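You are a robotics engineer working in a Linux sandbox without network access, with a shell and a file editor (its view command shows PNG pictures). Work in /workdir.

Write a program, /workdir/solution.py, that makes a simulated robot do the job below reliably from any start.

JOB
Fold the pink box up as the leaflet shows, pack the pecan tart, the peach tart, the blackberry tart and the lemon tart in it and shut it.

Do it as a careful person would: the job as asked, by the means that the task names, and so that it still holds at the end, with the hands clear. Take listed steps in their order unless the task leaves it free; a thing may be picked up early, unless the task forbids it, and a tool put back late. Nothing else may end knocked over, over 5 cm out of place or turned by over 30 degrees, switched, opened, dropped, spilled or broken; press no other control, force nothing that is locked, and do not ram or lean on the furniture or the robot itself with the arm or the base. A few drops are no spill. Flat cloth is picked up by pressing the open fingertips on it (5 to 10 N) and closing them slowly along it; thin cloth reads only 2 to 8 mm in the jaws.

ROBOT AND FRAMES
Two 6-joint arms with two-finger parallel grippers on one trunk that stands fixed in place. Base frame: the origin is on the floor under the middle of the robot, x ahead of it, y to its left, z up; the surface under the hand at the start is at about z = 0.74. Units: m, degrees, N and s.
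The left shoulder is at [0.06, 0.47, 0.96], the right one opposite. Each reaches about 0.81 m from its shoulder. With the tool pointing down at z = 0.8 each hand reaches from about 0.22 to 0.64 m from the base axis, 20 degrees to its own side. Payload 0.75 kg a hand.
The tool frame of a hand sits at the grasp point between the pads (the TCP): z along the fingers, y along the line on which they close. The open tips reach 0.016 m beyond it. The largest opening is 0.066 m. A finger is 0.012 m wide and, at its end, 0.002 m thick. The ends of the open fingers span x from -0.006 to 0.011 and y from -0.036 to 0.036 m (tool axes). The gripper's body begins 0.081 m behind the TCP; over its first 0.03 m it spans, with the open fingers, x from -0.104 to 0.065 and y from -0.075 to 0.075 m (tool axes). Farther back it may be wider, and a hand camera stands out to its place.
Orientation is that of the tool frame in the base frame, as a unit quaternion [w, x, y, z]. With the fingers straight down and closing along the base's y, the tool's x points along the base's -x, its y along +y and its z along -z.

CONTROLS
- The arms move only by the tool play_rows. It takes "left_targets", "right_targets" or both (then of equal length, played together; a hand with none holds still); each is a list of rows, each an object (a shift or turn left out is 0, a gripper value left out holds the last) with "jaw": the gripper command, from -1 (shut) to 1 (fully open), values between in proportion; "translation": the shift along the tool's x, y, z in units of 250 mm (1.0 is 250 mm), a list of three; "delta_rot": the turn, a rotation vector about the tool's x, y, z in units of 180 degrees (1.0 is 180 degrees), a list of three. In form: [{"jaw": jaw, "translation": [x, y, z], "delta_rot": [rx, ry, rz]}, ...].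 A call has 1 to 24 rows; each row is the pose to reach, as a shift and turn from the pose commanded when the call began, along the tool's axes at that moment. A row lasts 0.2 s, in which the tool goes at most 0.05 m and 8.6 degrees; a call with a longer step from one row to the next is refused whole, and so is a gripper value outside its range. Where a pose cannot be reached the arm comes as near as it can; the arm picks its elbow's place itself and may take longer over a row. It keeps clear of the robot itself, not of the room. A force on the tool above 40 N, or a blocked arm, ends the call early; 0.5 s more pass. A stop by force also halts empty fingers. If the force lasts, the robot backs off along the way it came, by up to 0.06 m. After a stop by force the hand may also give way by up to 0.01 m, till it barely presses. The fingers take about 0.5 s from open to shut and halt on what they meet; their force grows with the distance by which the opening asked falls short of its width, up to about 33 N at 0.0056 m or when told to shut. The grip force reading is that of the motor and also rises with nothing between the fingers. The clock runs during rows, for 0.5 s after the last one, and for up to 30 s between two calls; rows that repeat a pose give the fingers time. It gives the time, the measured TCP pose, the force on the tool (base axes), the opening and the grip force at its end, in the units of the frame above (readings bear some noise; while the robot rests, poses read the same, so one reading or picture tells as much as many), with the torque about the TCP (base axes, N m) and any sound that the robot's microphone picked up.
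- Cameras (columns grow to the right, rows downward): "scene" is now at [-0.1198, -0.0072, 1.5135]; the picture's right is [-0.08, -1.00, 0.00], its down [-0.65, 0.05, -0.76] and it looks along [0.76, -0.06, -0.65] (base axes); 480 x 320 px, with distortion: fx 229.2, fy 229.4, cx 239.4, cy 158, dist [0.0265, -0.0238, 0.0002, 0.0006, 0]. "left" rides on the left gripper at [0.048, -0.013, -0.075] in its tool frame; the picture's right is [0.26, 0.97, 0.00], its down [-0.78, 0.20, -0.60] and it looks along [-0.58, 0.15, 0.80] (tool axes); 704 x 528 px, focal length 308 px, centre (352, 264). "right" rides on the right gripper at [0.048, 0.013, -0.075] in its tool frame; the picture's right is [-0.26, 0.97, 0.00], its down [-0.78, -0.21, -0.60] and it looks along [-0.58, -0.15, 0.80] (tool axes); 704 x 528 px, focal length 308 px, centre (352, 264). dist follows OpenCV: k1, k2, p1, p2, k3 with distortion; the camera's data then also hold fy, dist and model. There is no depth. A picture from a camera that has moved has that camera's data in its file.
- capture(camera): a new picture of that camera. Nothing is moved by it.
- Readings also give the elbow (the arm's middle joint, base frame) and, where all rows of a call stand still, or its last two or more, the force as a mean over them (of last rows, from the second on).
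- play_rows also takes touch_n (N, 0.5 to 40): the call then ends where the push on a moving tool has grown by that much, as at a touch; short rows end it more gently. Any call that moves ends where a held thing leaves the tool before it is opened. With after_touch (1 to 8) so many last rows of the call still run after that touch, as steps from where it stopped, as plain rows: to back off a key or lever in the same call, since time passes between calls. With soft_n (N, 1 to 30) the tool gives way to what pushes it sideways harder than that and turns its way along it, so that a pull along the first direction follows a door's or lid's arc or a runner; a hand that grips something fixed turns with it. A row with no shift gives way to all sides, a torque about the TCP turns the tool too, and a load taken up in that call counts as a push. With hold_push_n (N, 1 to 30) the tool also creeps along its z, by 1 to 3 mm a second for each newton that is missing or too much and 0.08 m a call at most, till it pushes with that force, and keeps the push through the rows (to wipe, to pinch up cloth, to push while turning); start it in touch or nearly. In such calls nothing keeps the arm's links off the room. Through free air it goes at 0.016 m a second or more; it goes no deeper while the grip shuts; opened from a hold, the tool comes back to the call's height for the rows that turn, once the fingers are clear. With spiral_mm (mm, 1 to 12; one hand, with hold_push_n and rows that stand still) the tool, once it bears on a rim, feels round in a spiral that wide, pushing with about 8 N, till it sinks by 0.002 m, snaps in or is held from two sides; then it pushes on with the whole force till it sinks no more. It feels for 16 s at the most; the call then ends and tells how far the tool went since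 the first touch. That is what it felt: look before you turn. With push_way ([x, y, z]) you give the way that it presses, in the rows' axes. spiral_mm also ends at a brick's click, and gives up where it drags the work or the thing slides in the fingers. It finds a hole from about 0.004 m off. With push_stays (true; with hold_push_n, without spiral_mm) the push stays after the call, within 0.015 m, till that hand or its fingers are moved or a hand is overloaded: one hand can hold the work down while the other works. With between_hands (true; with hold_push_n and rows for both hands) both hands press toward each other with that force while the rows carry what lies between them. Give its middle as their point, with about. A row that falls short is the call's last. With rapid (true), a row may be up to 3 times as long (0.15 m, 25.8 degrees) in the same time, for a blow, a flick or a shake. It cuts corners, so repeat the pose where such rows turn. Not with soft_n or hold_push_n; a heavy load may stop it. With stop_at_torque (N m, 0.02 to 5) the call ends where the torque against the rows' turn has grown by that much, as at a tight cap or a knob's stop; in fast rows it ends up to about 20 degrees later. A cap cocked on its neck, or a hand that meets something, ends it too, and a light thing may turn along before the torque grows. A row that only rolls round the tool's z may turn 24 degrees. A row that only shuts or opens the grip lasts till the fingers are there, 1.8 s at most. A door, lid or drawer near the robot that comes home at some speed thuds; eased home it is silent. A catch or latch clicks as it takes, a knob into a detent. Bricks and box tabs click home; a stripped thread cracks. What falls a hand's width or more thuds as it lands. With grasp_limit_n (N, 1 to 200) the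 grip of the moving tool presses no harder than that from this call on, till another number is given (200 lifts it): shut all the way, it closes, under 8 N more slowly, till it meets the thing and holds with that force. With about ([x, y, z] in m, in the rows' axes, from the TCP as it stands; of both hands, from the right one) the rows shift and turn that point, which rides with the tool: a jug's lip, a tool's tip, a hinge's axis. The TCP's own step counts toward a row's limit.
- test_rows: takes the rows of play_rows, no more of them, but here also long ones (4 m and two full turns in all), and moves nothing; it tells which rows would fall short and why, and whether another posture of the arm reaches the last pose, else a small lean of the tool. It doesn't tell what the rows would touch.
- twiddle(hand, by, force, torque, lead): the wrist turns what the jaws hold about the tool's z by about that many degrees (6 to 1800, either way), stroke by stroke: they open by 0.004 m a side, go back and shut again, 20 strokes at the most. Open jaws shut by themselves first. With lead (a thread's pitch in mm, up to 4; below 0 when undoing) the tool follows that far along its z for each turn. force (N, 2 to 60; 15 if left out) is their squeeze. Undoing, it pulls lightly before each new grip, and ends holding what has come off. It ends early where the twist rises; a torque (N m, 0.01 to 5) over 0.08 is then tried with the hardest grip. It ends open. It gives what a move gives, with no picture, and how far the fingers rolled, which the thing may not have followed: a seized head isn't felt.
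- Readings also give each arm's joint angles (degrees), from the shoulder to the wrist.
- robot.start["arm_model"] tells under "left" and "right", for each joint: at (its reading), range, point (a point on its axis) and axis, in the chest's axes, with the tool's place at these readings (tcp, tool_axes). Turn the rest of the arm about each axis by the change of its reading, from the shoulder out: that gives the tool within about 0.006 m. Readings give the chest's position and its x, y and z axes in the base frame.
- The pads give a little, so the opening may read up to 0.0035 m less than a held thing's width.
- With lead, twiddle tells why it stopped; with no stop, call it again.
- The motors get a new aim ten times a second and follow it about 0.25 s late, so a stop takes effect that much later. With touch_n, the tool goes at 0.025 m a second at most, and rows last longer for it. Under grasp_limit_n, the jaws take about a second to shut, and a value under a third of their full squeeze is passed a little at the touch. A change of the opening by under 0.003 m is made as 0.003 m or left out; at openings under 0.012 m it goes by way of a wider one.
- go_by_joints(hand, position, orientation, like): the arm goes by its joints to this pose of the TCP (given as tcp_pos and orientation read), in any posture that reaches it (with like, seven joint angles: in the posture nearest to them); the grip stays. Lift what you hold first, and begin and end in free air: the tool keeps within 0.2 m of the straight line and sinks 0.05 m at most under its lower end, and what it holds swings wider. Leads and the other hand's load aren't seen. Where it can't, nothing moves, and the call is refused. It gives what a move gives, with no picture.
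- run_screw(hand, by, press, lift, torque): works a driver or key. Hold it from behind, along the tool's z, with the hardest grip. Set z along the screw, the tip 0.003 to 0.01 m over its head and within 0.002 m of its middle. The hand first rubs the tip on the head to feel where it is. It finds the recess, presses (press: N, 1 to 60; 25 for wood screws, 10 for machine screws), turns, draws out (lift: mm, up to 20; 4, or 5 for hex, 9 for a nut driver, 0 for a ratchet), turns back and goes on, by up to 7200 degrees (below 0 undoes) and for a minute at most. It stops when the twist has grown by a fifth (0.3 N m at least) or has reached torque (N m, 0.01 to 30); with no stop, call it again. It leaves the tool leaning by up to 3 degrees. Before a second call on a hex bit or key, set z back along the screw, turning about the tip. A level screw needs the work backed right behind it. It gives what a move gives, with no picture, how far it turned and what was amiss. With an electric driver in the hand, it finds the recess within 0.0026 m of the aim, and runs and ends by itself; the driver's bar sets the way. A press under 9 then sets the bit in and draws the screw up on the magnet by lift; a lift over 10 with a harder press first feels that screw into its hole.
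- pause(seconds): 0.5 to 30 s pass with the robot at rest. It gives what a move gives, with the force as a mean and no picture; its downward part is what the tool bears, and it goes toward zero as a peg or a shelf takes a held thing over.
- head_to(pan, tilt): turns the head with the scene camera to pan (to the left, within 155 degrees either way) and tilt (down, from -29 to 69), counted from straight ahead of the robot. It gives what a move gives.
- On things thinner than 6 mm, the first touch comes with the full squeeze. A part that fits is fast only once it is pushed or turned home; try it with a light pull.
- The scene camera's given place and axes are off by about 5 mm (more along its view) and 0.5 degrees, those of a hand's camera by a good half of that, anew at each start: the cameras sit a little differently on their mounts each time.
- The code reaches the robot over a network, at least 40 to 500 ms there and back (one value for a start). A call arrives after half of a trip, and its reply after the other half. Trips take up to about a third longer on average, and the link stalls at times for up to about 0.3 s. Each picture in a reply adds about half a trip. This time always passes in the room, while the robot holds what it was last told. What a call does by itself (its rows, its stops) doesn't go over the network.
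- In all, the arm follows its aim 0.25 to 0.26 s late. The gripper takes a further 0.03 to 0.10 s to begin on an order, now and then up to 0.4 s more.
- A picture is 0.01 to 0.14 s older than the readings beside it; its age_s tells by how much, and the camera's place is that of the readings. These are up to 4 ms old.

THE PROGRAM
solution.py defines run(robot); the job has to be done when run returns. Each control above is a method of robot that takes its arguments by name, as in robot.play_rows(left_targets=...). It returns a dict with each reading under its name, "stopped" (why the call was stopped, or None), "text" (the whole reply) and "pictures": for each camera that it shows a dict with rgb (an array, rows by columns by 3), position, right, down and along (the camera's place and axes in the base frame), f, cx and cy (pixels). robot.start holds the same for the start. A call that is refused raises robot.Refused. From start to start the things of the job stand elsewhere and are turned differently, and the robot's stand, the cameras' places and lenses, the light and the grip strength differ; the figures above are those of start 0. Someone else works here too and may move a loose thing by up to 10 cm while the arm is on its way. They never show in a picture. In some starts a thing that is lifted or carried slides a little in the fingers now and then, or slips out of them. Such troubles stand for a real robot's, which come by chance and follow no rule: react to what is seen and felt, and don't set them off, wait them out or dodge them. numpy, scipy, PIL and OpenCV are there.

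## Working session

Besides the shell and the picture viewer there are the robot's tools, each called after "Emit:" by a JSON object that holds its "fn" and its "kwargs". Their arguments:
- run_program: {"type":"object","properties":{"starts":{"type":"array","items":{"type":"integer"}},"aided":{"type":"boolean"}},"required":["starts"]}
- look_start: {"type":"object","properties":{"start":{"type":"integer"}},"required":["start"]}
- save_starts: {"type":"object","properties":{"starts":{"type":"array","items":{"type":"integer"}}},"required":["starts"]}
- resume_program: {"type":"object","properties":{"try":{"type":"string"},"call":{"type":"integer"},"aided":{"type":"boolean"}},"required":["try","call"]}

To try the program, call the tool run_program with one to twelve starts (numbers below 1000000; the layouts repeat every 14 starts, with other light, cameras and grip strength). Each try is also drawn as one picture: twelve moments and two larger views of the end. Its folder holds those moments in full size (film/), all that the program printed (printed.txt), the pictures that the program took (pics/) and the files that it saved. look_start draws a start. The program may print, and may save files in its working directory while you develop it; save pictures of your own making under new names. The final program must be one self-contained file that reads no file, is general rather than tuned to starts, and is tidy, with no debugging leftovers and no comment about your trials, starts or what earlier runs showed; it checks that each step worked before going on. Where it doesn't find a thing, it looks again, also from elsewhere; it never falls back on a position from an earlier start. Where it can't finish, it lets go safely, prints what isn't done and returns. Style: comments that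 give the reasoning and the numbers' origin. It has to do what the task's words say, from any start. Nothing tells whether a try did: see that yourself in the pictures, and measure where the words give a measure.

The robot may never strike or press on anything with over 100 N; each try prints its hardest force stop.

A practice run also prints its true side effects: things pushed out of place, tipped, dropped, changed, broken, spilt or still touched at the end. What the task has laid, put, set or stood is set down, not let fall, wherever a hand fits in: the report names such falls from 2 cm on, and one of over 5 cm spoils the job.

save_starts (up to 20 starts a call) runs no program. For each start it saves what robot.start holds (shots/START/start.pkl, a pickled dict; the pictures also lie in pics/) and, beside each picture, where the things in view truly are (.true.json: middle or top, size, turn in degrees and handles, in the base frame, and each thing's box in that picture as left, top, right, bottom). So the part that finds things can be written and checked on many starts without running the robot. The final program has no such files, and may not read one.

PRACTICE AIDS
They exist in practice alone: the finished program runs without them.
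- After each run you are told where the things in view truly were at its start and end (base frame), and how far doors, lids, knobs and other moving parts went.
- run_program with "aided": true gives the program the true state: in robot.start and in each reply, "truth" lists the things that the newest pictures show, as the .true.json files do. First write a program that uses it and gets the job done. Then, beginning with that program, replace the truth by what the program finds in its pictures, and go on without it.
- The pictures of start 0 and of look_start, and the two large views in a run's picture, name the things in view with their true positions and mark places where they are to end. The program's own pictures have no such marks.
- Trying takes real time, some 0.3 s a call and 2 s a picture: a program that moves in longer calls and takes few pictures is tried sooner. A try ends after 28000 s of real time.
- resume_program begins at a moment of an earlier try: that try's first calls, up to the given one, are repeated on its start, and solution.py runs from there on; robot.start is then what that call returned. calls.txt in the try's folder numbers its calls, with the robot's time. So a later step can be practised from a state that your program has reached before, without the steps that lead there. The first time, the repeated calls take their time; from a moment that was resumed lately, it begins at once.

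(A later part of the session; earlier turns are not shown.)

```bash
cd /workdir && cat p1_core.py
```

```text
import copy
import re
from contextlib import suppress
from itertools import product

import cv2
import numpy as np
from scipy.ndimage import map_coordinates
from scipy.optimize import least_squares
from scipy.spatial.transform import Rotation

MM = 0.001
TABLE = 0.74
X, Y, Z = np.eye(3)


class Trouble(Exception):
    """A step did not come off; the caller looks again and retries or gives up."""


class Stopped(Trouble):
    """The robot ended a move early: too much force, or the held thing left the fingers."""


# ---------------------------------------------------------------- geometry

def vec(*values):
    return np.array(values, float)


def unit(v):
    return v / np.linalg.norm(v)


def sin(degrees):
    return np.sin(np.radians(degrees))


def cos(degrees):
    return np.cos(np.radians(degrees))


def rot(rotvec):
    return cv2.Rodrigues(np.array(rotvec, float))[0]


def turn(axis, degrees):
    return rot(axis * np.radians(degrees))


def rotvec(R):
    return Rotation.from_matrix(R).as_rotvec()


def wrap(degrees):
    return (degrees + 180) % 360 - 180


def hand_axes(fingers, closing):
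    """Tool orientation from the way the fingers point and the line on which they close."""
    z = unit(fingers)
    y = unit(closing - z * (closing @ z))
    return np.stack([np.cross(y, z), y, z], 1)


# ---------------------------------------------------------------- the arm

# Link lengths are those of robot.start["arm_model"].
UPPER_ARM = vec(0.06, 0, 0.3)
FOREARM = 0.3
WRIST_TO_TCP = 0.1997
JOINTS = [0, 1, 3, 4, 5, 6]                    # the third of the seven readings is a dummy
Q_LOW = np.radians([-175, -104, 2, -175, -105, -175])
Q_HIGH = np.radians([175, 70, 178, 175, 126, 175])
# The joints are springs with dry friction, measured by coming to postures from both sides:
# each stops short of its command by BAND (rad, more under load) and hangs by SAG per N m of
# the links' weight. STIFFNESS (N m/rad) turns a wanted push into an overshoot of the command.
BAND = np.radians([0.16, 0.2, 0.38, 0.16, 0.19, 0.15])
BAND_PER_LOAD = np.radians([0, 0.082, 0, 0, 0, 0])
SAG = np.radians([0, 0.145, 0.135, 0.5, 0.3, 0])
STIFFNESS = vec(66, 280, 280, 20, 60, 20)
OPENING = 0.066
TIP = vec(0.0034, 0, 0.0167)                   # midway between the fingertips, from the TCP
TIP_HALF = 0.005                               # half the width of a fingertip


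def hand_points(width):
    """Corner points of the hand, from the tip: fingers first, then rail, cameras and wrist."""
    half = width / 2
    fingers = [(x * (TIP_HALF + 0.3 * h), y * (half + t), -h)
               for h in (0, 0.02, 0.045, 0.07) for t in (0.07 * h, 0.002 + 0.36 * h)
               for x in (-1, 1) for y in (-1, 1)]
    blocks = [((-28, 22), 75, (-98, -132)), ((-107, -63), 22, (-112, -172)),
              ((42, 62), 24, (-87, -107)), ((-35, 35), 40, (-150, -240))]
    body = [(x * MM, y * MM, z * MM) for xs, side, zs in blocks for x in xs
            for y in np.linspace(-side, side, 2 + side // 25) for z in zs]
    return np.array(fingers), np.array(body)


HAND_BODY = hand_points(OPENING)[1]


def _about_y(a):
    return np.array([[np.cos(a), 0, np.sin(a)], [0, 1, 0], [-np.sin(a), 0, np.cos(a)]])


def _about_z(a):
    return np.array([[np.cos(a), -np.sin(a), 0], [np.sin(a), np.cos(a), 0], [0, 0, 1]])


class Arm:
    """Kinematics of one arm and what it was last told. Poses are those of the fingertips."""

    def __init__(self, name):
        self.name = name
        self.sign = -1.0 if name == "left" else 1.0
        self.shoulder = vec(0.06, -0.47 * self.sign, 0.96)
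        self.zero = np.zeros(6)                # true joint angles less their readings
        self.trim = np.zeros(6)                # what settling has added to the command
        self.way = np.zeros(6)                 # -1 or 1: the way each joint last went
        self.q = None                          # true joint angles aimed at
        self.sent = None                       # TCP pose last commanded
        self.adrift = True                     # that pose is known to some millimetres only
        self.width = OPENING
        self.push = np.zeros(3)

    def chain(self, q):
        """Tip position, orientation, and each joint's axis and a point on it."""
        waist = _about_z(self.sign * q[0])
        upper = waist @ _about_y(q[1])
        fore = upper @ _about_y(q[2])
        rolled = fore @ _about_z(self.sign * q[3])
        R = rolled @ _about_y(q[4]) @ _about_z(self.sign * q[5])
        elbow = self.shoulder + upper @ UPPER_ARM
        wrist = elbow + fore[:, 2] * FOREARM
        axes = [self.sign * Z, waist[:, 1], waist[:, 1], self.sign * fore[:, 2], rolled[:, 1],
                self.sign * R[:, 2]]
        points = [self.shoulder, self.shoulder, elbow, wrist, wrist, wrist]
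        return wrist + R @ (TIP + WRIST_TO_TCP * Z), R, np.array(axes), np.array(points)

    def fk(self, q):
        return self.chain(q)[:2]

    def place_wrist(self, wrist):
        """The first three joint angles, elbow up; None when out of reach."""
        w = wrist - self.shoulder
        upper = np.linalg.norm(UPPER_ARM)
        c = (w @ w - upper ** 2 - FOREARM ** 2) / (2 * upper * FOREARM)
        if c > 0.9999:
            return None
        bend, crook = np.arccos(c), np.arctan2(UPPER_ARM[0], UPPER_ARM[2])
        pitch = (np.arctan2(np.hypot(w[0], w[1]), w[2]) - crook
                 - np.arctan2(FOREARM * np.sin(bend), upper + FOREARM * np.cos(bend)))
        return vec(self.sign * np.arctan2(w[1], w[0]), pitch, bend + crook)

    def ik(self, p, R):
        """Joint angles with the wrist bent downward; None when out of reach."""
        q = self.place_wrist(p - R @ (TIP + WRIST_TO_TCP * Z))
        if q is None:
            return None
        M = (_about_z(self.sign * q[0]) @ _about_y(q[1] + q[2])).T @ R
        return np.r_[q, self.sign * np.arctan2(M[1, 2], M[0, 2]), np.arccos(np.clip(M[2, 2], -1, 1)),
                     self.sign * np.arctan2(M[2, 1], -M[2, 0])]

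    def pose(self):
        return self.fk(self.q)

    def command(self, q, push):
        """The TCP pose to ask for so that the arm comes to rest at q, pushing with push."""
        self.way = np.clip(self.way + (q - self.q) / np.radians(0.1), -1, 1)
        self.q, self.push = q, push
        p, R, axes, points = self.chain(q)
        links = ((0.8, points[1:3].mean(0), 2), (0.75, points[2:4].mean(0), 3), (0.9, points[3] + 0.09 * R[:, 2], 6))
        load = sum(-9.81 * mass * np.cross(axes, centre - points)[:, 2] * (np.arange(6) < joints)
                   for mass, centre, joints in links)
        lead = (self.way * (BAND + BAND_PER_LOAD * abs(load)) - SAG * load + self.trim
                + np.cross(axes, p - points) @ push / STIFFNESS)
        p, R = self.fk(q - self.zero + lead)
        return p - R @ TIP, R

    def outline(self, q):
        """Points that stand for the hand and the forearm in checks of clearance."""
        p, R, _, points = self.chain(q)
        return np.vstack([p + HAND_BODY @ R.T, p, p - 0.05 * R[:, 2], np.linspace(points[2], points[3], 5)])


class Way:
    """A waypoint: tip position, orientation, jaw opening and push; None keeps the last value."""

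    def __init__(self, p=None, R=None, width=None, push=None):
        self.p, self.R, self.width, self.push = p, R, width, push


class Rig:
    """Moves the arms. All poses are true ones in the base frame."""

    def __init__(self, robot):
        self.robot = robot
        self.reply = robot.start
        self.clicks = 0
        self.left, self.right = self.arms = Arm("left"), Arm("right")
        self.far_limit = lambda points: 0.66 - points[:, 0]
        for arm in self.arms:
            self.resync(arm)

    def other(self, arm):
        return self.right if arm is self.left else self.left

    def read_tcp(self, arm):
        w, x, y, z = self.reply[arm.name + "_orientation"]
        return np.array(self.reply[arm.name + "_tcp_pos"]), Rotation.from_quat([x, y, z, w]).as_matrix()

    def read_joints(self, arm):
        """From the pose, which is given more finely than the joint angles are."""
        p, R = self.read_tcp(arm)
        q = arm.ik(p + R @ TIP, R)
        return np.radians(self.reply[arm.name + "_joint angles"])[JOINTS] if q is None else q

    def where(self, arm):
        return arm.fk(self.read_joints(arm) + arm.zero)

    def gap(self, arm):
        return self.reply[arm.name + "_width"]

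    def resync(self, arm, moving=False):
        """After a stop the measured pose is the commanded one, but a hand that moved gives way by 10 mm."""
        arm.q, arm.way, arm.adrift = self.read_joints(arm) + arm.zero, np.zeros(6), True
        p, R = self.read_tcp(arm)
        sag = arm.command(arm.q, np.zeros(3))[0] - p
        arm.sent = p + moving * sag * min(1, 0.01 / np.linalg.norm(sag)), R

    def anchor(self, arm):
        """Rows are relative, so fix the commanded pose by an absolute move where the arm stands."""
        p, R = arm.command(arm.q, np.zeros(3))
        x, y, z, w = Rotation.from_matrix(R).as_quat()
        like = np.insert(np.degrees(arm.q - arm.zero), 2, 0)
        self.reply = self.robot.go_by_joints(hand=arm.name, position=list(p), orientation=[w, x, y, z],
                                             like=list(like))
        arm.sent, arm.adrift = (p, R), False

    # -- planning

    def margin(self, arm, poses, other=None):
        """The least room that the poses leave, in degrees at the joints and in mm round the hand."""
        worst, last = np.inf, None
        for p, R in poses:
            q = arm.ik(p, R)
            if q is None or (last is not None and abs(q - last)[[3, 5]].max() > 2.5):
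                return -np.inf
            last = q
            read = q - arm.zero
            points = arm.outline(q)
            # The robot's own plate ends at x = 0.18 and its top is at z = 0.83.
            plate = np.maximum(points[:, 0] - 0.19, points[:, 2] - 0.86)
            room = min(plate.min(), self.far_limit(points).min(), points[:len(HAND_BODY), 2].min() - TABLE)
            if other is not None:
                room = min(room, np.linalg.norm(points[:, None] - other[None], axis=2).min() - 0.035)
            # A shoulder degree is worth about three of the others; a wrist under 15 degrees is near singular.
            worst = min(worst, room / MM, np.degrees(min((read - Q_LOW).min(), 3 * (Q_HIGH - read)[1],
                                                         (Q_HIGH - read).min(), read[4] - 0.2, read[2] - 0.45)))
        return worst

    def choose(self, options, other=None, enough=12):
        """Of (cost, arm, poses, result) options the cheapest with room enough, else the roomiest."""
        best, best_score = None, -np.inf
        for cost, arm, poses, result in sorted(options, key=lambda option: option[0]):
            if enough - cost <= best_score:
                break
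            room = self.margin(arm, poses, other)
            if room > 0 and min(room, enough) - cost > best_score:
                best, best_score = result, min(room, enough) - cost
        if best is None:
            raise Trouble("no way to reach the work")
        return best

    # -- moving

    def steps(self, arm, ways, step, turn_step):
        """The waypoints cut into rows of (joint angles, opening, push)."""
        p0, R0 = arm.pose()
        width0, push0, rows = arm.width, arm.push, []
        for way in ways:
            p, R, width, push = (old if new is None else new for old, new in
                                 zip((p0, R0, width0, push0), (way.p, way.R, way.width, way.push)))
            spin = rotvec(R0.T @ R)
            count = 1 + int(max(np.linalg.norm(p - p0) / step, np.degrees(np.linalg.norm(spin)) / turn_step,
                                np.linalg.norm(push - push0) / 6) - 1e-6)
            for f in np.arange(1, count + 1) / count:
                q = arm.ik(p0 + f * (p - p0), R0 @ rot(f * spin))
                if q is None:
                    raise Trouble("a move leads out of reach")
                rows.append((q, width0 + f * (width - width0) if width * width0 else width,
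                             push0 + f * (push - push0)))
            p0, R0, width0, push0 = p, R, width, push
        return rows

    @staticmethod
    def split(tracks):
        """Cuts rows that would step farther than a row may (0.05 m, 8.6 degrees)."""
        last = {arm: arm.sent for arm in tracks}
        result = {arm: [] for arm in tracks}
        for row in zip(*tracks.values()):
            moves = [(arm, p - last[arm][0], rotvec(last[arm][1].T @ R), width)
                     for arm, (p, R, width) in zip(tracks, row)]
            count = 1 + int(max(max(np.linalg.norm(shift) / 0.047, np.linalg.norm(spin) / 0.143)
                                for _, shift, spin, _ in moves))
            for arm, shift, spin, width in moves:
                p0, R0 = last[arm]
                result[arm] += [(p0 + f * shift, R0 @ rot(f * spin), width)
                                for f in np.arange(1, count + 1) / count]
                last[arm] = result[arm][-1][:2]
        return result

    def play(self, plans, carrying=False, **options):
        """Plays rows of (joint angles, opening, push) for one arm or both."""
        count = max(len(rows) for rows in plans.values())
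        tracks = {}
        for arm, rows in plans.items():
            tracks[arm] = [(*arm.command(q, push), width)
                           for q, width, push in rows + rows[-1:] * (count - len(rows))]
            arm.width = rows[-1][1]
        while all(tracks.values()):
            tracks, targets = self.split(tracks), {}
            for arm, track in tracks.items():
                p0, R0 = arm.sent
                targets[arm.name + "_targets"] = [
                    {"translation": list(R0.T @ (p - p0) / 0.25), "delta_rot": list(rotvec(R0.T @ R) / np.pi),
                     "jaw": float(2 * width / OPENING - 1)} for p, R, width in track[:24]]
                arm.sent = track[:24][-1][:2]
            self.reply = self.robot.play_rows(**targets, **options)
            self.clicks += "".join(re.findall(r"heard:.*", self.reply["text"])).count("click")
            done, reason = 24, self.reply["stopped"]
            if reason:
                aims = {arm: (arm.q, arm.way, arm.push, arm.sent) for arm in self.arms}
                for arm in self.arms:
                    self.resync(arm, arm in tracks)
                # While folding, the robot takes card that slides off a pad for a load that was lost.
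                row = re.search(r"row (\d+).*left the tool", reason)
                if carrying or not row:
                    raise Stopped("the arm was stopped: %s" % reason)
                done, count = max(int(row.group(1)) - 1, 1), len(next(iter(tracks.values())))
                for arm, (arm.q, arm.way, arm.push, sent) in aims.items():
                    tracks.setdefault(arm, [(*sent, arm.width)] * count)
            tracks = {arm: track[done:] for arm, track in tracks.items()}

    def move(self, arm, *ways, step=0.02, turn_step=5, **options):
        self.play({arm: self.steps(arm, ways, step, turn_step)}, **options)

    def travel(self, arm, p, R, width=None, height=0.075):
        """To a pose in free air, with the wrist on a line and no part of the hand under height."""
        goal = arm.ik(p, R)
        if goal is None:
            raise Trouble("a pose is out of reach")
        if arm.adrift:
            self.anchor(arm)
        ends = [arm.chain(q)[3][3] for q in (arm.q, goal)]
        lowest = [arm.outline(q)[:, 2].min() for q in (arm.q, goal)]
        path = []
        for f in np.linspace(0, 1, 121):
            wrist = ends[0] + f * (ends[1] - ends[0])
            hand = arm.q[3:] + f * (goal[3:] - arm.q[3:])
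            q = np.r_[arm.place_wrist(wrist), hand]
            floor = min(TABLE + height, lowest[0] + f, lowest[1] + 1 - f)
            raised = arm.place_wrist(wrist + max(0, floor - arm.outline(q)[:, 2].min()) * Z)
            path.append(q if raised is None else np.r_[raised, hand])
        poses = [arm.fk(q) for q in path]
        length = np.r_[0, np.cumsum([max(np.linalg.norm(b[0] - a[0]) / 0.03,
                                         np.linalg.norm(rotvec(a[1].T @ b[1])) / 0.095, 1e-6)
                                     for a, b in zip(poses, poses[1:])])]
        marks = np.linspace(0, length[-1], int(length[-1]) + 2)[1:]
        path = np.array(path)
        width = arm.width if width is None else width
        arm.trim = np.zeros(6)
        self.play({arm: [(vec(*(np.interp(m, length, column) for column in path.T)), width, np.zeros(3))
                         for m in marks]})

    def settle(self, arm, tolerance=0.0015):
        """Works off what friction has left of the last move."""
        for _ in range(2):
            if np.linalg.norm(self.where(arm)[0] - arm.pose()[0]) < tolerance:
                return
            miss = np.clip(arm.q - arm.zero - self.read_joints(arm), -0.01, 0.01)
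            off = abs(miss) > np.radians(0.08)
            arm.trim = arm.trim + 0.7 * miss * off
            arm.way = np.where(off, np.sign(miss), arm.way)
            self.move(arm, Way(), Way())

    def park(self, arm):
        """High over its own side of the table, out of the other arm's and the scene camera's way."""
        p = vec(0.33, -0.44 * arm.sign, 0.98)
        if np.linalg.norm(arm.pose()[0] - p) > 0.01:
            self.travel(arm, p, hand_axes(-Z, Y), OPENING, height=0.12)
```

```bash
cd /workdir && cat p6_steps.py
```

```text
# ---------------------------------------------------------------- folding

# At this tilt the outer fingertip grazes the table when the inner one is on the 3 mm card.
LEVEL = -2.4
SIDES = ["side-", "side+"]
UPRIGHT = 86                                   # a side wall whose ears swing clear of the floor


# The stroke for the front wall: the inner fingertip's y and z (mm, box axes), the hand's lean
# toward the front (degrees) and the jaws' span (mm). It scoops up the inner wall's edge, goes
# round the front wall's crease and ends with the inner wall level over the box.
FRONT_UP = [(-205, 40, 30, 0), (-198, 2, 30, 0), (-186, 2, 30, 0), (-185, 8, 30, 0), (-183, 16, 30, 0),
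            (-179, 26, 30, 0), (-171, 36, 30, 0), (-158, 47, 30, 0), (-142, 61, 30, 0), (-124, 75, 30, 20),
            (-103, 83, 30, 45), (-81, 86, 30, 66), (-60, 83, 30, 66), (-43, 77, 30, 66), (-38, 67, 25, 66),
            (-37, 58, 20, 66), (-37, 52, 15, 64)]
# Then round the inner wall's crease, 41 mm from it, while the outer finger backs the front wall.
FRONT_DOWN = [(-34, 53, 10, 49), (-35, 43, 3, 48), (-38, 35, 0, 45), (-42, 28, -2, 41), (-47, 22, -4, 36),
              (-53, 17, -5, 30), (-57, 12, -5, 26)]


def set_angle(most):
    """Where a crease comes to rest after being bent to most degrees."""
    return max(0.6 * (most - 10), 0)


def bend_for(rest):
    return rest / 0.6 + 10


def leaning(way, lean, roll):
    """A hand whose body leans by lean degrees toward way; at roll 0 its fingers close along way."""
    return hand_axes(-sin(lean) * way - cos(lean) * Z, way) @ turn(Z, roll)


def against(point, normal, R, depth=0.0):
    """Where the tip is when the last depth of the shut fingers touches the plane through point."""
    corners = np.array([(x * (TIP_HALF + 0.3 * h), y * (0.002 + 0.36 * h), -h)
                        for h in (0, depth) for x in (-1, 1) for y in (-1, 1)])
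    return point - normal * (corners @ R.T @ normal).min()


def backed(pose, distance):
    return pose[0] - distance * pose[1][:, 2], pose[1]


class Job:
    def __init__(self, robot):
        self.rig = Rig(robot)
        self.eyes = Eyes(self.rig)
        self.left, self.right = self.rig.arms

    @property
    def box(self):
        return self.eyes.box

    def expect(self, angles):
        self.eyes.box = self.box.folded(angles)

    def plan(self, arms, path, other=None, leans=range(-30, 31, 5)):
        """Picks arm, camera side and lean about the closing line for the poses path(twist)."""
        options = []
        for rank, arm in enumerate(arms):
            for flip in (0, 180):
                for lean in leans:
                    twist = turn(Z, flip) @ turn(Y, lean)
                    poses = path(twist)
                    q = arm.ik(*poses[0])
                    if q is not None:
                        cost = 0.2 * abs(lean) + 3 * rank + 0.3 * abs(q[5] - arm.q[5])
                        options.append((cost, arm, poses, (arm, twist)))
        return self.rig.choose(options, other and other.outline(other.q))

    def pin(self, name, offset):
        """Where the inner fingertip stands so that the outer one clears the flap's edge by 4.5 mm."""
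        middle, out, along, _ = self.box.crease(name)
        inset = min(OPENING - 0.0045 - self.box.edge(name)[0], reach_of(name) + 0.003 - 0.006 * ("side" in name))
        # A wing's straight edge lies 16 mm nearer to the lid's end than its crease's middle.
        middle = middle + 0.016 * ("wing" in name) * self.box.axes[:, 1]
        return middle + offset * along + CARD / 2 * Z - inset * out, out, inset

    @staticmethod
    def rocked(pin, out, twist, tilt, span, lift=0.0):
        """The pose with the inner fingertip on pin, and the outer one raised by rocking over it."""
        R = hand_axes(sin(tilt) * out - cos(tilt) * Z, out) @ twist
        corner = TIP_HALF * abs(R[2, 0])       # a hand that leans stands on a corner of its tip
        return pin + span / 2 * (cos(tilt) * out + sin(tilt) * Z) + (lift + corner) * Z, R

    def straddle(self, arms, name, offset):
        """Brings the open hand over a flap and measures the flap from there."""
        for _ in range(4):
            pin, out, _ = self.pin(name, offset)
            envelope = ((-3, OPENING, 0.07), (-3, OPENING), (20, 0.055), (42, 0.05), (45, 0.02))
            arm, twist = self.plan(arms, lambda t: [self.rocked(pin, out, t, *step) for step in envelope])
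            self.rig.park(self.rig.other(arm))
            self.rig.travel(arm, *self.rocked(pin, out, twist, -3, OPENING, 0.075), OPENING)
            creases = carried_by(name) if name == "wall top" else [name]
            if not self.eyes.glance(arm, creases):
                self.eyes.look(arm, creases)
            elif np.linalg.norm(self.pin(name, offset)[0] - pin) < 0.025:
                return arm, twist
        raise Trouble("the %s keeps moving away" % name)

    def touch_down(self, arm, pin, out, twist, tilt, press, **options):
        rig = self.rig
        rig.move(arm, *[Way(*self.rocked(pin, out, twist, tilt, OPENING, lift)) for lift in (0.06, 0.006)],
                 **options)
        rig.settle(arm)
        rig.move(arm, Way(*self.rocked(pin, out, twist, tilt, OPENING)), Way(), Way(push=-press * Z), step=0.003)

    def pinch(self, arm, twist, name, offset):
        """Raises a flap that lies flat, or nearly so.

        The inner fingertip presses the card down beside the crease, and the outer pad squeezes the
        flap's edge and takes it up by friction as the hand rocks over the inner tip.
        """
        rig = self.rig
        pin, out, inset = self.pin(name, offset)
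        length, rise = np.linalg.norm(self.box.edge(name)), self.box.edge(name)[1]
        # The inner tip slides under about 0.6 of the press. So the squeeze is light, and the arm
        # adds to it on the outer pad's side. A raised flap needs less, as the squeeze lifts it too.
        flat = rise < 0.006
        squeeze, push = 8 if flat else 6, -19 * Z - 4 * out
        self.touch_down(arm, pin, out, twist, LEVEL if flat else 0, 19, grasp_limit_n=squeeze)
        reached, tilt = 0, 0
        with suppress(Stopped):
            # Rock slowly at first: the outer tip can slide up to the edge only once the table
            # bears little of it, and must be there before it has risen by the card's thickness.
            rig.move(arm, *[Way(*self.rocked(pin, out, twist, lead, OPENING - 0.0045), 0, push)
                            for lead in np.r_[[LEVEL] * 5, np.linspace(LEVEL, 0, 12)] * flat])
            self.note("pinch", arm)
            for goal in (10, 20, 31, 42):
                span = rig.gap(arm)
                if span < 0.5 * length:                        # the edge has slid on the pad, or off it
                    break
                # Rock about the inner tip where it now is.
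                pin = pin + out * (out @ (rig.where(arm)[0] - pin) - span / 2 * cos(tilt))
                rig.move(arm, *[Way(*self.rocked(pin, out, twist, lead, span - 0.0002 * (lead - tilt)))
                                for lead in np.linspace(tilt, goal, 5)[1:]],
                         grasp_limit_n=float(max(4, squeeze - goal / 14)))
                self.note("t%d" % goal, arm)
                tilt, reached = goal, np.degrees(np.arcsin(rise / length)) + 1.2 * tilt
            # A crease takes its set slowly. The jaws stay as they are meanwhile.
            rig.move(arm, *[Way(width=max(rig.gap(arm) - 0.001, 0.001))] * (8 if reached > 30 else 1), Way(push=0 * Z))
        p, R = rig.where(arm)
        closing = R[:, 1] * np.sign(R[:, 1] @ out)
        # The outer tip goes beyond the flap's edge, so that the flap springs back without moving the box.
        clear = p + (OPENING - rig.gap(arm)) / 2 * closing + 0.004 * Z + (inset - 0.005) * out
        rig.move(arm, Way(clear, R, OPENING), Way(), Way(), Way(clear - 0.07 * R[:, 2]), grasp_limit_n=200)
        self.expect({name: max(self.box.angle[name], set_angle(reached))})

    def rake(self, arm, twist, name, offset, most):
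        """Bends a raised flap over to most degrees, or as far toward that as the jaws' span allows.

        The inner fingertip pins the card, and the outer one goes over the crease on an arc: high
        enough for a good lever, and well below the flap's edge.
        """
        rig = self.rig
        pin, out, inset = self.pin(name, offset)
        length = reach_of(name)
        # Tilted further, the gripper's rail would meet the opposite side wall or wing.
        limit = 28 if "side" in name else 32
        ways = []
        for fold in np.r_[np.arange(30, most, 8.0), most] - 3:     # the card's thickness adds 3 degrees
            radius = min(length - 0.014, np.sqrt(OPENING ** 2 - (inset * sin(fold)) ** 2) - inset * cos(fold),
                         inset * sin(limit) / max(sin(fold - limit), 0.1))
            tip = vec(inset + radius * cos(fold), radius * sin(fold))
            tilt, span = np.degrees(np.arctan2(tip[1], tip[0])), min(np.linalg.norm(tip), OPENING)
            # The flap's edge must stay 2 mm short of the inner pad.
            if inset * cos(tilt) + length * cos(fold + 3 - tilt) < 0.002:
                break
            ways.append(Way(*self.rocked(pin, out, twist, tilt, span), span))
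            reached = fold + 3
        self.touch_down(arm, pin, out, twist, 0, 14)
        rig.move(arm, *ways, *[Way()] * 10, step=0.005)
        self.note("most %d inset %d" % (reached, inset * 1000), arm)
        rig.move(arm, *ways[::-1], Way(*self.rocked(pin, out, twist, 0, OPENING), OPENING), Way(push=0 * Z),
                 Way(*self.rocked(pin, out, twist, 0, OPENING, 0.07)), step=0.01)
        self.expect({name: max(self.box.angle[name], set_angle(reached))})
        if reached > 140:
            # From 135 degrees on, a side's ears bear on the card beside it and bend back.
            self.expect(dict.fromkeys(carried_by(name)[1:], -10.0))

    def stand_up(self, arms, name, goal, offsets):
        """Creases a flap that lies on the table until it stays within 5 degrees of goal."""
        extra = 0
        for attempt in range(10):
            offset = offsets[attempt % len(offsets)]
            arm, twist = self.straddle(arms, name, offset)
            before = self.box.angle[name]
            if before < 42:
                self.pinch(arm, twist, name, offset)
                continue
            self.rake(arm, twist, name, offset, min(bend_for(goal) + extra, 175))
            self.eyes.look(arm, [name])
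            if self.box.angle[name] > goal - 5:
                return
            if before > 65:
                extra += (goal - self.box.angle[name]) / 0.6
        raise Trouble("the %s doesn't stay up" % name)

    # -- moving the box

    def drag(self, arm, x, y):
        """Slides the flat blank under two fingertips, which grip it better than the table does."""
        rig = self.rig
        start = self.box.point(0, 0.05, CARD)
        shift = vec(x - self.box.x, y - self.box.y, 0)
        across = np.cross(Z, unit(start - arm.shoulder))

        def path(twist):
            R = hand_axes(-Z, across) @ twist
            return [(against(start + step, Z, R), R) for step in (0.06 * Z, 0 * Z, shift, shift + 0.06 * Z)]

        above, first, last, clear = path(self.plan([arm], path)[1])
        rig.park(rig.other(arm))
        rig.travel(arm, *above, OPENING)
        rig.move(arm, Way(first[0] + 0.005 * Z), Way(*first), Way(push=-14 * Z), Way(), step=0.012)
        rig.move(arm, Way(*last), Way(), Way(push=0 * Z), Way(*clear), step=0.012)
        self.eyes.box = self.box.copy(x=x, y=y)
        if not self.eyes.glance(arm):
            self.eyes.locate()
            self.eyes.look(arm)

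    def grip_poses(self, box, name, offset, twist, angle=UPRIGHT):
        """The hand on a side wall that stands upright, 20 mm below its top edge."""
        R, t = box.folded({name: angle}).frames()[name]
        side = X if name == "side+" else -X
        return t + R @ (0.108 * side + offset * Y), R @ hand_axes(-side, Z) @ twist

    def grip(self, arm, name, pose):
        rig = self.rig
        rig.travel(arm, *backed(pose, 0.06), 0.05)
        rig.move(arm, Way(*pose), Way())
        rig.settle(arm)
        rig.move(arm, Way(width=0.012), Way(), Way(width=0), *[Way()] * 3, grasp_limit_n=200)
        self.note("grip", arm)
        if not 0.0005 < rig.gap(arm) < 0.006:
            self.let_go(arm)
            raise Trouble("the side wall was not between the fingers")

    def let_go(self, arm):
        """Lifts a hand that holds the box, by a wall or by pressing on it."""
        rig = self.rig
        rig.move(arm, Way(push=0 * Z), Way(), Way(width=0.03 * (rig.gap(arm) > 0.0005)), Way(), Way(),
                 Way(*backed(arm.pose(), 0.07)))

    def carry(self, x, y, yaw):
        """Takes the box by a side wall and slides it to a new place; yaw may differ by any amount."""
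        rig, box = self.rig, self.box
        stages = [box.copy(x=box.x + f * (x - box.x), y=box.y + f * (y - box.y), yaw=box.yaw + f * (yaw - box.yaw))
                  for f in np.linspace(0, 1, 2 + int(abs(yaw - box.yaw) / 10))]
        options = []
        for name, arm, flip, lean, offset in product(SIDES, rig.arms, (0, 180), range(-30, 31, 10), (-0.04, 0, 0.04)):
            if box.angle[name] > 50:
                poses = [self.grip_poses(stage, name, offset, turn(Z, flip) @ turn(Y, lean)) for stage in stages]
                options.append((0.2 * abs(lean) + 50 * abs(offset), arm,
                                [backed(poses[0], 0.06), *poses, backed(poses[-1], 0.06)], (arm, name, poses)))
        arm, name, poses = rig.choose(options)
        rig.park(rig.other(arm))
        self.grip(arm, name, poses[0])
        rig.move(arm, *[Way(*pose) for pose in poses[1:]], Way(), step=0.012, turn_step=4)
        self.note("carried", arm)
        self.let_go(arm)
        self.eyes.box = self.box.copy(x=x, y=y, yaw=wrap(yaw))
        self.eyes.look(arm, SIDES)

    def hold_side(self, arm, name, away, angle=UPRIGHT):
        """Holds a side wall upright and presses the box down by it; the hand leans toward away."""
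        options = []
        for flip, lean, offset in product((0, 180), range(-40, 41, 5), (0.02, 0.04)):
            pose = self.grip_poses(self.box, name, offset * away[1], turn(Z, flip) @ turn(Y, lean), angle)
            toward = self.box.axes @ away
            cost = 0.2 * abs(np.degrees(np.arcsin(-pose[1][:, 2] @ toward)) - 30) + 3 * pose[1][:, 0] @ toward
            options.append((cost - 50 * offset, arm, [backed(pose, 0.06), pose], pose))
        other = self.rig.other(arm)
        self.grip(arm, name, self.rig.choose(options, other.outline(other.q)))
        self.rig.move(arm, Way(push=-10 * Z))

    # -- folding with one hand while the other holds the box

    def hold(self, arm, spot, away, leans=(40, 35, 30, 25)):
        """Presses the box down with shut fingers; the hand leans away from the work."""
        rig = self.rig
        point, options = self.box.point(*spot), []
        for (rank, lean), heading, roll in product(enumerate(leans), (0, -20, 20), range(0, 360, 90)):
            R = leaning(turn(Z, heading) @ self.box.axes @ away, lean, roll)
            poses = [(against(point, Z, R) + lift * Z, R) for lift in (0.075, 0.005, 0)]
            # The dummy camera, on the tool's -x side, stands out the most: keep it off the work.
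            options.append((rank + 0.1 * abs(heading) + 6 * (R[:, 0] @ self.box.axes @ away), arm, poses, poses))
        above, near, down = rig.choose(options)
        rig.park(rig.other(arm))
        rig.travel(arm, *above, 0)
        rig.move(arm, Way(*near), Way(), Way(*down), Way(push=-10 * Z))

    def sweep(self, arm, name, most):
        """Pushes an ear or a side round to most degrees with shut fingers, and lets it come back."""
        rig, other = self.rig, self.rig.other(arm)
        start = self.box.angle[name]
        frames = [self.box.folded({name: angle}).frames()[name]
                  for angle in np.r_[np.arange(start - 18, most, 9.0), most]]
        # On the outer face, 16 mm under the top edge; on an ear, 36 mm from its crease.
        spot = vec(0.110 if "+" in name else -0.110,
                   0.1145 if "back" in name else -0.1145 if "front" in name else -0.05, -CARD / 2)
        inward = unit((arm.shoulder - self.box.middle(name)) * vec(1, 1, 0))
        options = []
        for lean, heading, roll in product(range(0, 36, 5), (0, -30, 30), range(0, 360, 45)):
            R = leaning(turn(Z, heading) @ inward, lean, roll)
            arc = [(against(t + F @ spot, -F[:, 2], R, 0.016), R) for F, t in frames]
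            poses = [(arc[0][0] + 0.05 * Z, R), *arc]
            options.append((0.3 * lean + 0.02 * abs(heading), arm, poses[::3] + poses[-1:], poses))
        poses = rig.choose(options, other.outline(other.q))
        rig.travel(arm, *poses[0], 0)
        rig.move(arm, *[Way(*pose) for pose in poses[1:]], *[Way()] * 10)
        self.note("sweep %s %d" % (name, most), arm)
        back = poses[:0:-1][:9]
        rig.move(arm, *[Way(*pose) for pose in back], Way(back[-1][0] + 0.05 * Z))
        self.expect({name: max(start, set_angle(most))})

    def turn_in_ear(self, arm, name, goal):
        extra = 0
        for _ in range(4):
            self.sweep(arm, name, min(bend_for(goal) + extra, 165))
            self.eyes.look(arm, [name, PANELS[name][0]])
            if self.box.angle[name] > goal - 8:
                return
            extra += min((goal - self.box.angle[name]) / 0.6, 15)
        raise Trouble("the %s doesn't stay in" % name)

    def roll_front(self, worker, holder):
        """Raises the front wall, rolls the inner wall over the ears and clicks its tabs in.

        The ears fit under the wall top only with the sides upright, and the sides spring back
        to 85 degrees. So the holder keeps one side up until the wall top has caught its ear,
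        and then goes over to the other side.
        """
        rig, box = self.rig, self.box
        front = box.axes @ -Y

        def way(twist, y, z, lean, span, push=None):
            R = leaning(front, lean, 0)
            tip = box.point(0, y * MM, z * MM) + span * MM / 2 * R[:, 1]
            return Way(tip + TIP_HALF * abs((R @ twist)[2, 0]) * Z, R @ twist, span * MM, push)

        def poses(twist):
            return [(w.p, w.R) for w in (way(twist, *row) for row in FRONT_UP + FRONT_DOWN)]

        twist = self.plan([worker], poses)[1]
        self.hold_side(holder, "side+", Y, 91)
        rig.travel(worker, *poses(twist)[0], 0)
        rig.move(worker, *[way(twist, *row, -1.5 * front * (-150 < row[0] < -60)) for row in FRONT_UP[1:]], step=0.006)
        self.note("level", worker)
        self.let_go(holder)
        self.hold_side(holder, "side-", Y, 91)
        self.note("level", worker)
        for row in FRONT_DOWN:
            # Jaws that close during a move make the robot think that it lost a load.
            rig.move(worker, Way(width=row[3] * MM))
            rig.move(worker, way(twist, *row, -4 * Z), step=0.004)
            self.note("down %s" % (row,), worker)
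        # The tabs now stand on the floor. Rocking the shut hand forward lifts them by 3 mm, so
        # that they slide to their slots, and rocking it back presses them in.
        rig.clicks = 0
        rig.move(worker, Way(width=0), *[Way()] * 4, grasp_limit_n=200)
        self.note("squeezed", worker)
        for swing in (5, 8, 11):
            for lean, push in ((swing, 0), (-swing, 8)):
                rocked = way(twist, -71, 15 + 0.2 * lean, lean, 12, -push * Z)
                rig.move(worker, Way(rocked.p, rocked.R, 0, rocked.push), Way(), Way(), turn_step=3)
                self.note("rock %d" % lean, worker)
            if rig.clicks:
                break
        upright = way(twist, -72, 15, 0, 12, -8 * Z)
        rig.move(worker, Way(upright.p, upright.R, 0, upright.push), turn_step=3)
        self.note("upright", worker)
        if not rig.clicks:
            raise Trouble("the inner wall's tabs did not click")
        self.expect({"front wall": 90, "wall top": 82, "inner wall": 98, "side+": 90, "side-": 90,
                     "front ear+": 90, "front ear-": 90})
        self.let_go(holder)

    def on_lid(self, R, back_wall, lid):
        """Where shut fingers push the lid's outer face, 18 mm from its end."""
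        F, t = self.box.folded({"back wall": back_wall, "lid": lid}).frames()["lid"]
        end = t + F @ vec(0, 0.2855, -CARD / 2)
        # Until the lid is steeper than the finger's flank, its end rests on that flank.
        flank = -R[:, 2] * 0.018 + unit(np.cross(R[:, 2], self.box.axes[:, 0])) * 0.009 * -1
        lying = end - flank
        return against(end - 0.019 * F[:, 1], -F[:, 2], R) if back_wall > 65 else lying

    def note(self, *words):
        pass
```

```bash
cd /workdir && cat p3_box.py p5_eyes.py
```

```text
# ---------------------------------------------------------------- the box

CARD = 0.003
WALL = 0.0512                                  # from a wall's crease to its top edge
# The blank, in mm, as measured from above. The origin is the middle of the floor and y runs
# toward the lid. Each panel: parent, and its outline, which starts with the crease and runs
# counterclockwise. A name that ends in "+" has a mirror image at negative x.
_BLANK = {
    "floor": (None, [(-76.7, -81.5), (76.7, -81.5), (76.7, 81.5), (-76.7, 81.5)]),
    "side+": ("floor", [(76.5, 78.5), (76.5, -78.5), (127.7, -78.5), (127.7, 78.5)]),
    "front ear+": ("side+", [(125.8, -78.5), (79.7, -78.5), (79.7, -138), (115.5, -138), (125.8, -118)]),
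    "back ear+": ("side+", [(79.5, 78.5), (125.8, 78.5), (125.8, 116.5), (115.5, 136.8), (79.5, 136.8)]),
    "front wall": ("floor", [(78, -81.5), (-78, -81.5), (-78, -132.7), (78, -132.7)]),
    "wall top": ("front wall", [(74, -132.7), (-74, -132.7), (-74, -139.3), (74, -139.3)]),
    "inner wall": ("wall top", [(72.7, -139.3), (-72.7, -139.3), (-72.7, -188.2), (-59.5, -188.2),
                                (-59, -191.2), (-26.5, -191.2), (-26, -188.2), (26, -188.2),
                                (26.5, -191.2), (59, -191.2), (59.5, -188.2), (72.7, -188.2)]),
    "back wall": ("floor", [(-76.6, 81.5), (76.6, 81.5), (76.6, 133), (-76.6, 133)]),
    "lid": ("back wall", [(-72.3, 133), (72.3, 133), (72.3, 285.5), (-72.3, 285.5)]),
    "wing+": ("lid", [(71.5, 278.8), (71.5, 138), (80, 140.5), (88, 145), (97.2, 155), (107.3, 170),
                      (115, 185.5), (115, 263)]),
    "flap": ("lid", [(-68, 285.5), (68, 285.5), (55.3, 328.3), (-55.3, 328.3)]),
}
PANELS = {}
for _name, (_parent, _outline) in _BLANK.items():
    _outline = np.array(_outline) * MM
    PANELS[_name] = _parent, _outline
    if _name.endswith("+"):
        PANELS[_name.replace("+", "-")] = (_parent.replace("+", "-"),
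                                           np.roll(_outline[::-1], 2, axis=0) * [-1, 1])
CREASES = [name for name in PANELS if name != "floor"]


class Box:
    """Where the box stands and how far each crease is folded, in degrees."""

    def __init__(self, x, y, yaw):
        self.x, self.y, self.yaw = x, y, yaw
        self.angle = dict.fromkeys(CREASES, 0.0)

    def copy(self, **changes):
        twin = Box(self.x, self.y, self.yaw)
        twin.angle = dict(self.angle)
        twin.__dict__.update(changes)
        return twin

    def folded(self, angles):
        return self.copy(angle={**self.angle, **angles})

    @property
    def axes(self):
        return turn(Z, self.yaw)

    def point(self, x, y, z):
        """A point given from the middle of the floor, with z from the table."""
        return vec(self.x, self.y, TABLE) + self.axes @ vec(x, y, z)

    def frames(self):
        """For each panel (R, t), which take the flat blank's mid-plane to the base frame."""
        frames = {"floor": (self.axes, self.point(0, 0, CARD / 2))}
        for name in CREASES:
            parent, outline = PANELS[name]
            R, t = frames[parent]
            a, b = np.c_[outline[:2], [0, 0]]
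            fold = turn(unit(b - a), self.angle[name])
            frames[name] = R @ fold, t + R @ (a - fold @ a)
        return frames

    def crease(self, name):
        """The crease's middle, and the ways outward, along it and inward-up, with the flap unfolded."""
        parent, outline = PANELS[name]
        R, t = self.frames()[parent]
        a, b = np.c_[outline[:2], [0, 0]]
        along = unit(b - a)
        return t + R @ (a + b) / 2, R @ np.cross(Z, along), R @ along, R[:, 2]

    def edge(self, name):
        """How far out from its crease, and how high over it, a flap ends."""
        angle, end = 0, np.zeros(2)
        for panel in (name, "inner wall") if name == "wall top" else (name,):
            angle += self.angle[panel]
            end += reach_of(panel) * vec(cos(angle), sin(angle))
        return end

    def middle(self, name):
        R, t = self.frames()[name]
        return t + R @ np.r_[PANELS[name][1].mean(0), 0]


def reach_of(name):
    """How far a flap stands out from its crease, not counting tabs."""
    outline = PANELS[name][1]
    along = unit(outline[1] - outline[0])
    return ((outline - outline[0]) @ [-along[1], along[0]]).max() - 0.003 * (name == "inner wall")


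# How far a hand's camera may be from where it is reckoned (m, rad), before and after calibration.
ROUGH_SLACK = np.repeat([0.008, 0.05], 3)
FINE_SLACK = np.repeat([0.001, 0.004], 3)


class Eyes:
    """Takes pictures, calibrates the arms by them and keeps track of the box."""

    def __init__(self, rig):
        self.rig = rig
        self.box = None
        self.blank, self.nominal, self.slack, self.surveys = {}, {}, {}, []
        for arm in rig.arms:
            view = View(rig.reply["pictures"][arm.name], arm.name)
            p, R = rig.read_tcp(arm)
            self.blank[arm] = view
            self.nominal[arm] = R.T @ (view.t - p) - TIP, R.T @ view.R
            self.slack[arm] = ROUGH_SLACK
        self.mount = dict(self.nominal)

    def camera(self, arm, p, R):
        """The place and axes of a hand's camera when the fingertips have this pose."""
        place, axes = self.mount[arm]
        return p + R @ place, R @ axes

    def snap(self, arm):
        picture = self.rig.robot.capture(camera=arm.name)["pictures"][arm.name]
        view = View(picture, arm.name).placed(*self.camera(arm, *self.rig.where(arm)))
        view.arm, view.slack, view.joints = arm, self.slack[arm], self.rig.read_joints(arm)
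        return self.masked(view, self.rig.other(arm))

    @staticmethod
    def masked(view, arm):
        """The view without the part that this arm's hand covers."""
        p, R = arm.pose()
        view.clear = view.clear.copy()
        for points in hand_points(arm.width + 0.006):
            pixels, depth = view.project(p + points @ R.T)
            if (depth > 0.03).sum() > 2:
                cv2.fillConvexPoly(view.clear, cv2.convexHull(pixels[depth > 0.03].astype("i4")), 0)
        return view

    def viewpoints(self, arm, target, distance, height):
        """Reachable hand poses that put the target in the part of the picture clear of the fingers."""
        place, axes = self.mount[arm]
        ray = unit(axes @ vec(0, -0.33, 1))
        other = self.rig.other(arm)
        busy = other.outline(other.q)
        poses = []
        for lean, headings in ((0, [0]), (20, range(0, 360, 45)), (38, range(0, 360, 45))):
            for heading in headings:
                sight = turn(Z, heading) @ vec(sin(lean), 0, -cos(lean))
                for roll in range(0, 360, 45):
                    R = turn(sight, roll) @ hand_axes(sight, Y) @ hand_axes(ray, Y).T
                    p = target - distance * sight - R @ place
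                    low = (p + np.vstack([HAND_BODY, 0.035 * Y, -0.035 * Y]) @ R.T)[:, 2].min()
                    if low > TABLE + height and self.rig.margin(arm, [(p, R)], busy) > 8:
                        poses.append((p, R))
        return poses

    def aim(self, arm, target, doubt, distance=0.2, height=0.08, avoid=()):
        """Goes to the viewpoint that tells the most, at little travel and unlike those to avoid."""
        def worth(pose):
            q = arm.ik(*pose)
            view = self.masked(self.blank[arm].placed(*self.camera(arm, *pose)), self.rig.other(arm))
            view.slack = FINE_SLACK
            novelty = min([np.linalg.norm(q - old) for old in avoid] + [1.5])
            return promise(view, self.box, doubt) - 0.5 * np.linalg.norm(q - arm.q) + 3 * novelty

        poses = self.viewpoints(arm, target, distance, height) or self.viewpoints(arm, target, 0.3, height)
        if not poses:
            raise Trouble("no place to look from")
        self.rig.travel(arm, *max(poses, key=worth), OPENING, height)

    def survey(self, arm, spots):
        """Pictures of the box from unlike postures, each with its camera fitted to the box."""
        views = []
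        for spot in spots:
            self.aim(arm, self.box.point(*spot), POSE_DOUBT, avoid=[v.joints + arm.zero for v in views])
            view = self.snap(arm)
            view.slack = ROUGH_SLACK
            _, (view,), _ = refine([view], self.box, {}, (30, 30, 20, 12, 8, 5, 3, 2))
            found, due = support([view], self.box)
            if found > max(60, 0.6 * due):
                views.append(view)
        if len(views) < len(spots) - 1:
            raise Trouble("the box is not where it was seen")
        return views

    def calibrate(self, views):
        """Solves for the joints' zero errors and the cameras' mounts, from these and earlier surveys."""
        self.surveys.append((self.box, [Outline(view, self.box).search(2) for view in views]))
        arms = self.rig.arms
        own = {arm: [o.view for _, outlines in self.surveys for o in outlines if o.view.arm is arm]
               for arm in arms}
        corners = {arm: np.median([tip_corners(view, arm.name) for view in own[arm]], axis=0)
                   for arm in arms if own[arm]}
        # Zero errors are under a degree at the arm and some degrees at the wrist; then the mount.
        per_arm = np.r_[np.radians([0.7, 0.7, 0.7, 3, 3, 3]), [0.003] * 3, [0.005] * 3]
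        spread = np.r_[per_arm, per_arm, [0.03, 0.03, 8] * len(self.surveys)]
        zeros = {}

        def misfit(x):
            errors, v = [x], x * spread
            for arm, part in zip(arms, v[:24].reshape(2, 12)):
                place, axes = self.nominal[arm]
                zeros[arm], self.mount[arm] = part[:6], (place + part[6:9], rot(part[9:]) @ axes)
                if own[arm]:
                    tips = own[arm][0].placed(*self.mount[arm]).project(TIP_CORNERS - TIP)[0]
                    errors.append(((tips - corners[arm]) / 0.4).ravel())
            for (box, outlines), move in zip(self.surveys, v[24:].reshape(-1, 3)):
                self.box = changed(box, dict(zip(POSE_DOUBT, move)))
                frames = panel_frames(self.box)
                for o in outlines:
                    t, R = self.camera(o.view.arm, *o.view.arm.fk(o.view.joints + zeros[o.view.arm]))
                    errors.append(o.misfit(frames, np.r_[t - o.view.t, rotvec(R @ o.view.R.T)]) * o.clarity / 4)
            return np.concatenate(errors)

        misfit(least_squares(misfit, np.zeros(len(spread)), loss="soft_l1").x)
        for arm in corners:
            arm.q, arm.zero = arm.q + zeros[arm] - arm.zero, zeros[arm]
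            self.slack[arm] = FINE_SLACK

    def overview(self):
        """The scene camera's picture, with both arms out of its way."""
        for arm in self.rig.arms:
            self.rig.park(arm)
        return View(self.rig.robot.capture(camera="scene")["pictures"]["scene"])

    def locate(self, turned=40):
        """Finds the box again, to about a centimetre, when the hands' cameras have lost it."""
        self.box, _ = find_box(self.overview(), self.box, self.box.yaw + np.arange(-turned, turned + 1, 5))

    def glance(self, arm, creases=()):
        """Measures the box's place and the named creases from where the hand is; tells whether it could."""
        view = self.snap(arm)
        for _ in range(2):
            box, self.views, self.doubt = measure([view], self.box, creases)
            if not borne_out(self.views, box, None, 25):
                return False
            unsure = [name for name in creases if not borne_out(self.views, box, carried_by(name), 8)]
            self.box = box.folded({name: self.box.angle[name] for name in unsure})
            if not unsure:
                return True
        return False

    def look(self, arm, creases=(), **aiming):
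        """The same from a viewpoint chosen for it, and from others if that one won't do."""
        target = np.mean([self.box.middle(name) for name in ("floor", *creases, *creases)], axis=0)
        tried = []
        for distance in (0.2, 0.2, 0.28, 0.28):
            self.aim(arm, target, {**POSE_DOUBT, **dict.fromkeys(creases, 10.0)}, distance, avoid=tried, **aiming)
            if self.glance(arm, creases):
                return
            tried.append(arm.q)
        raise Trouble("the box is not as it should be")
```

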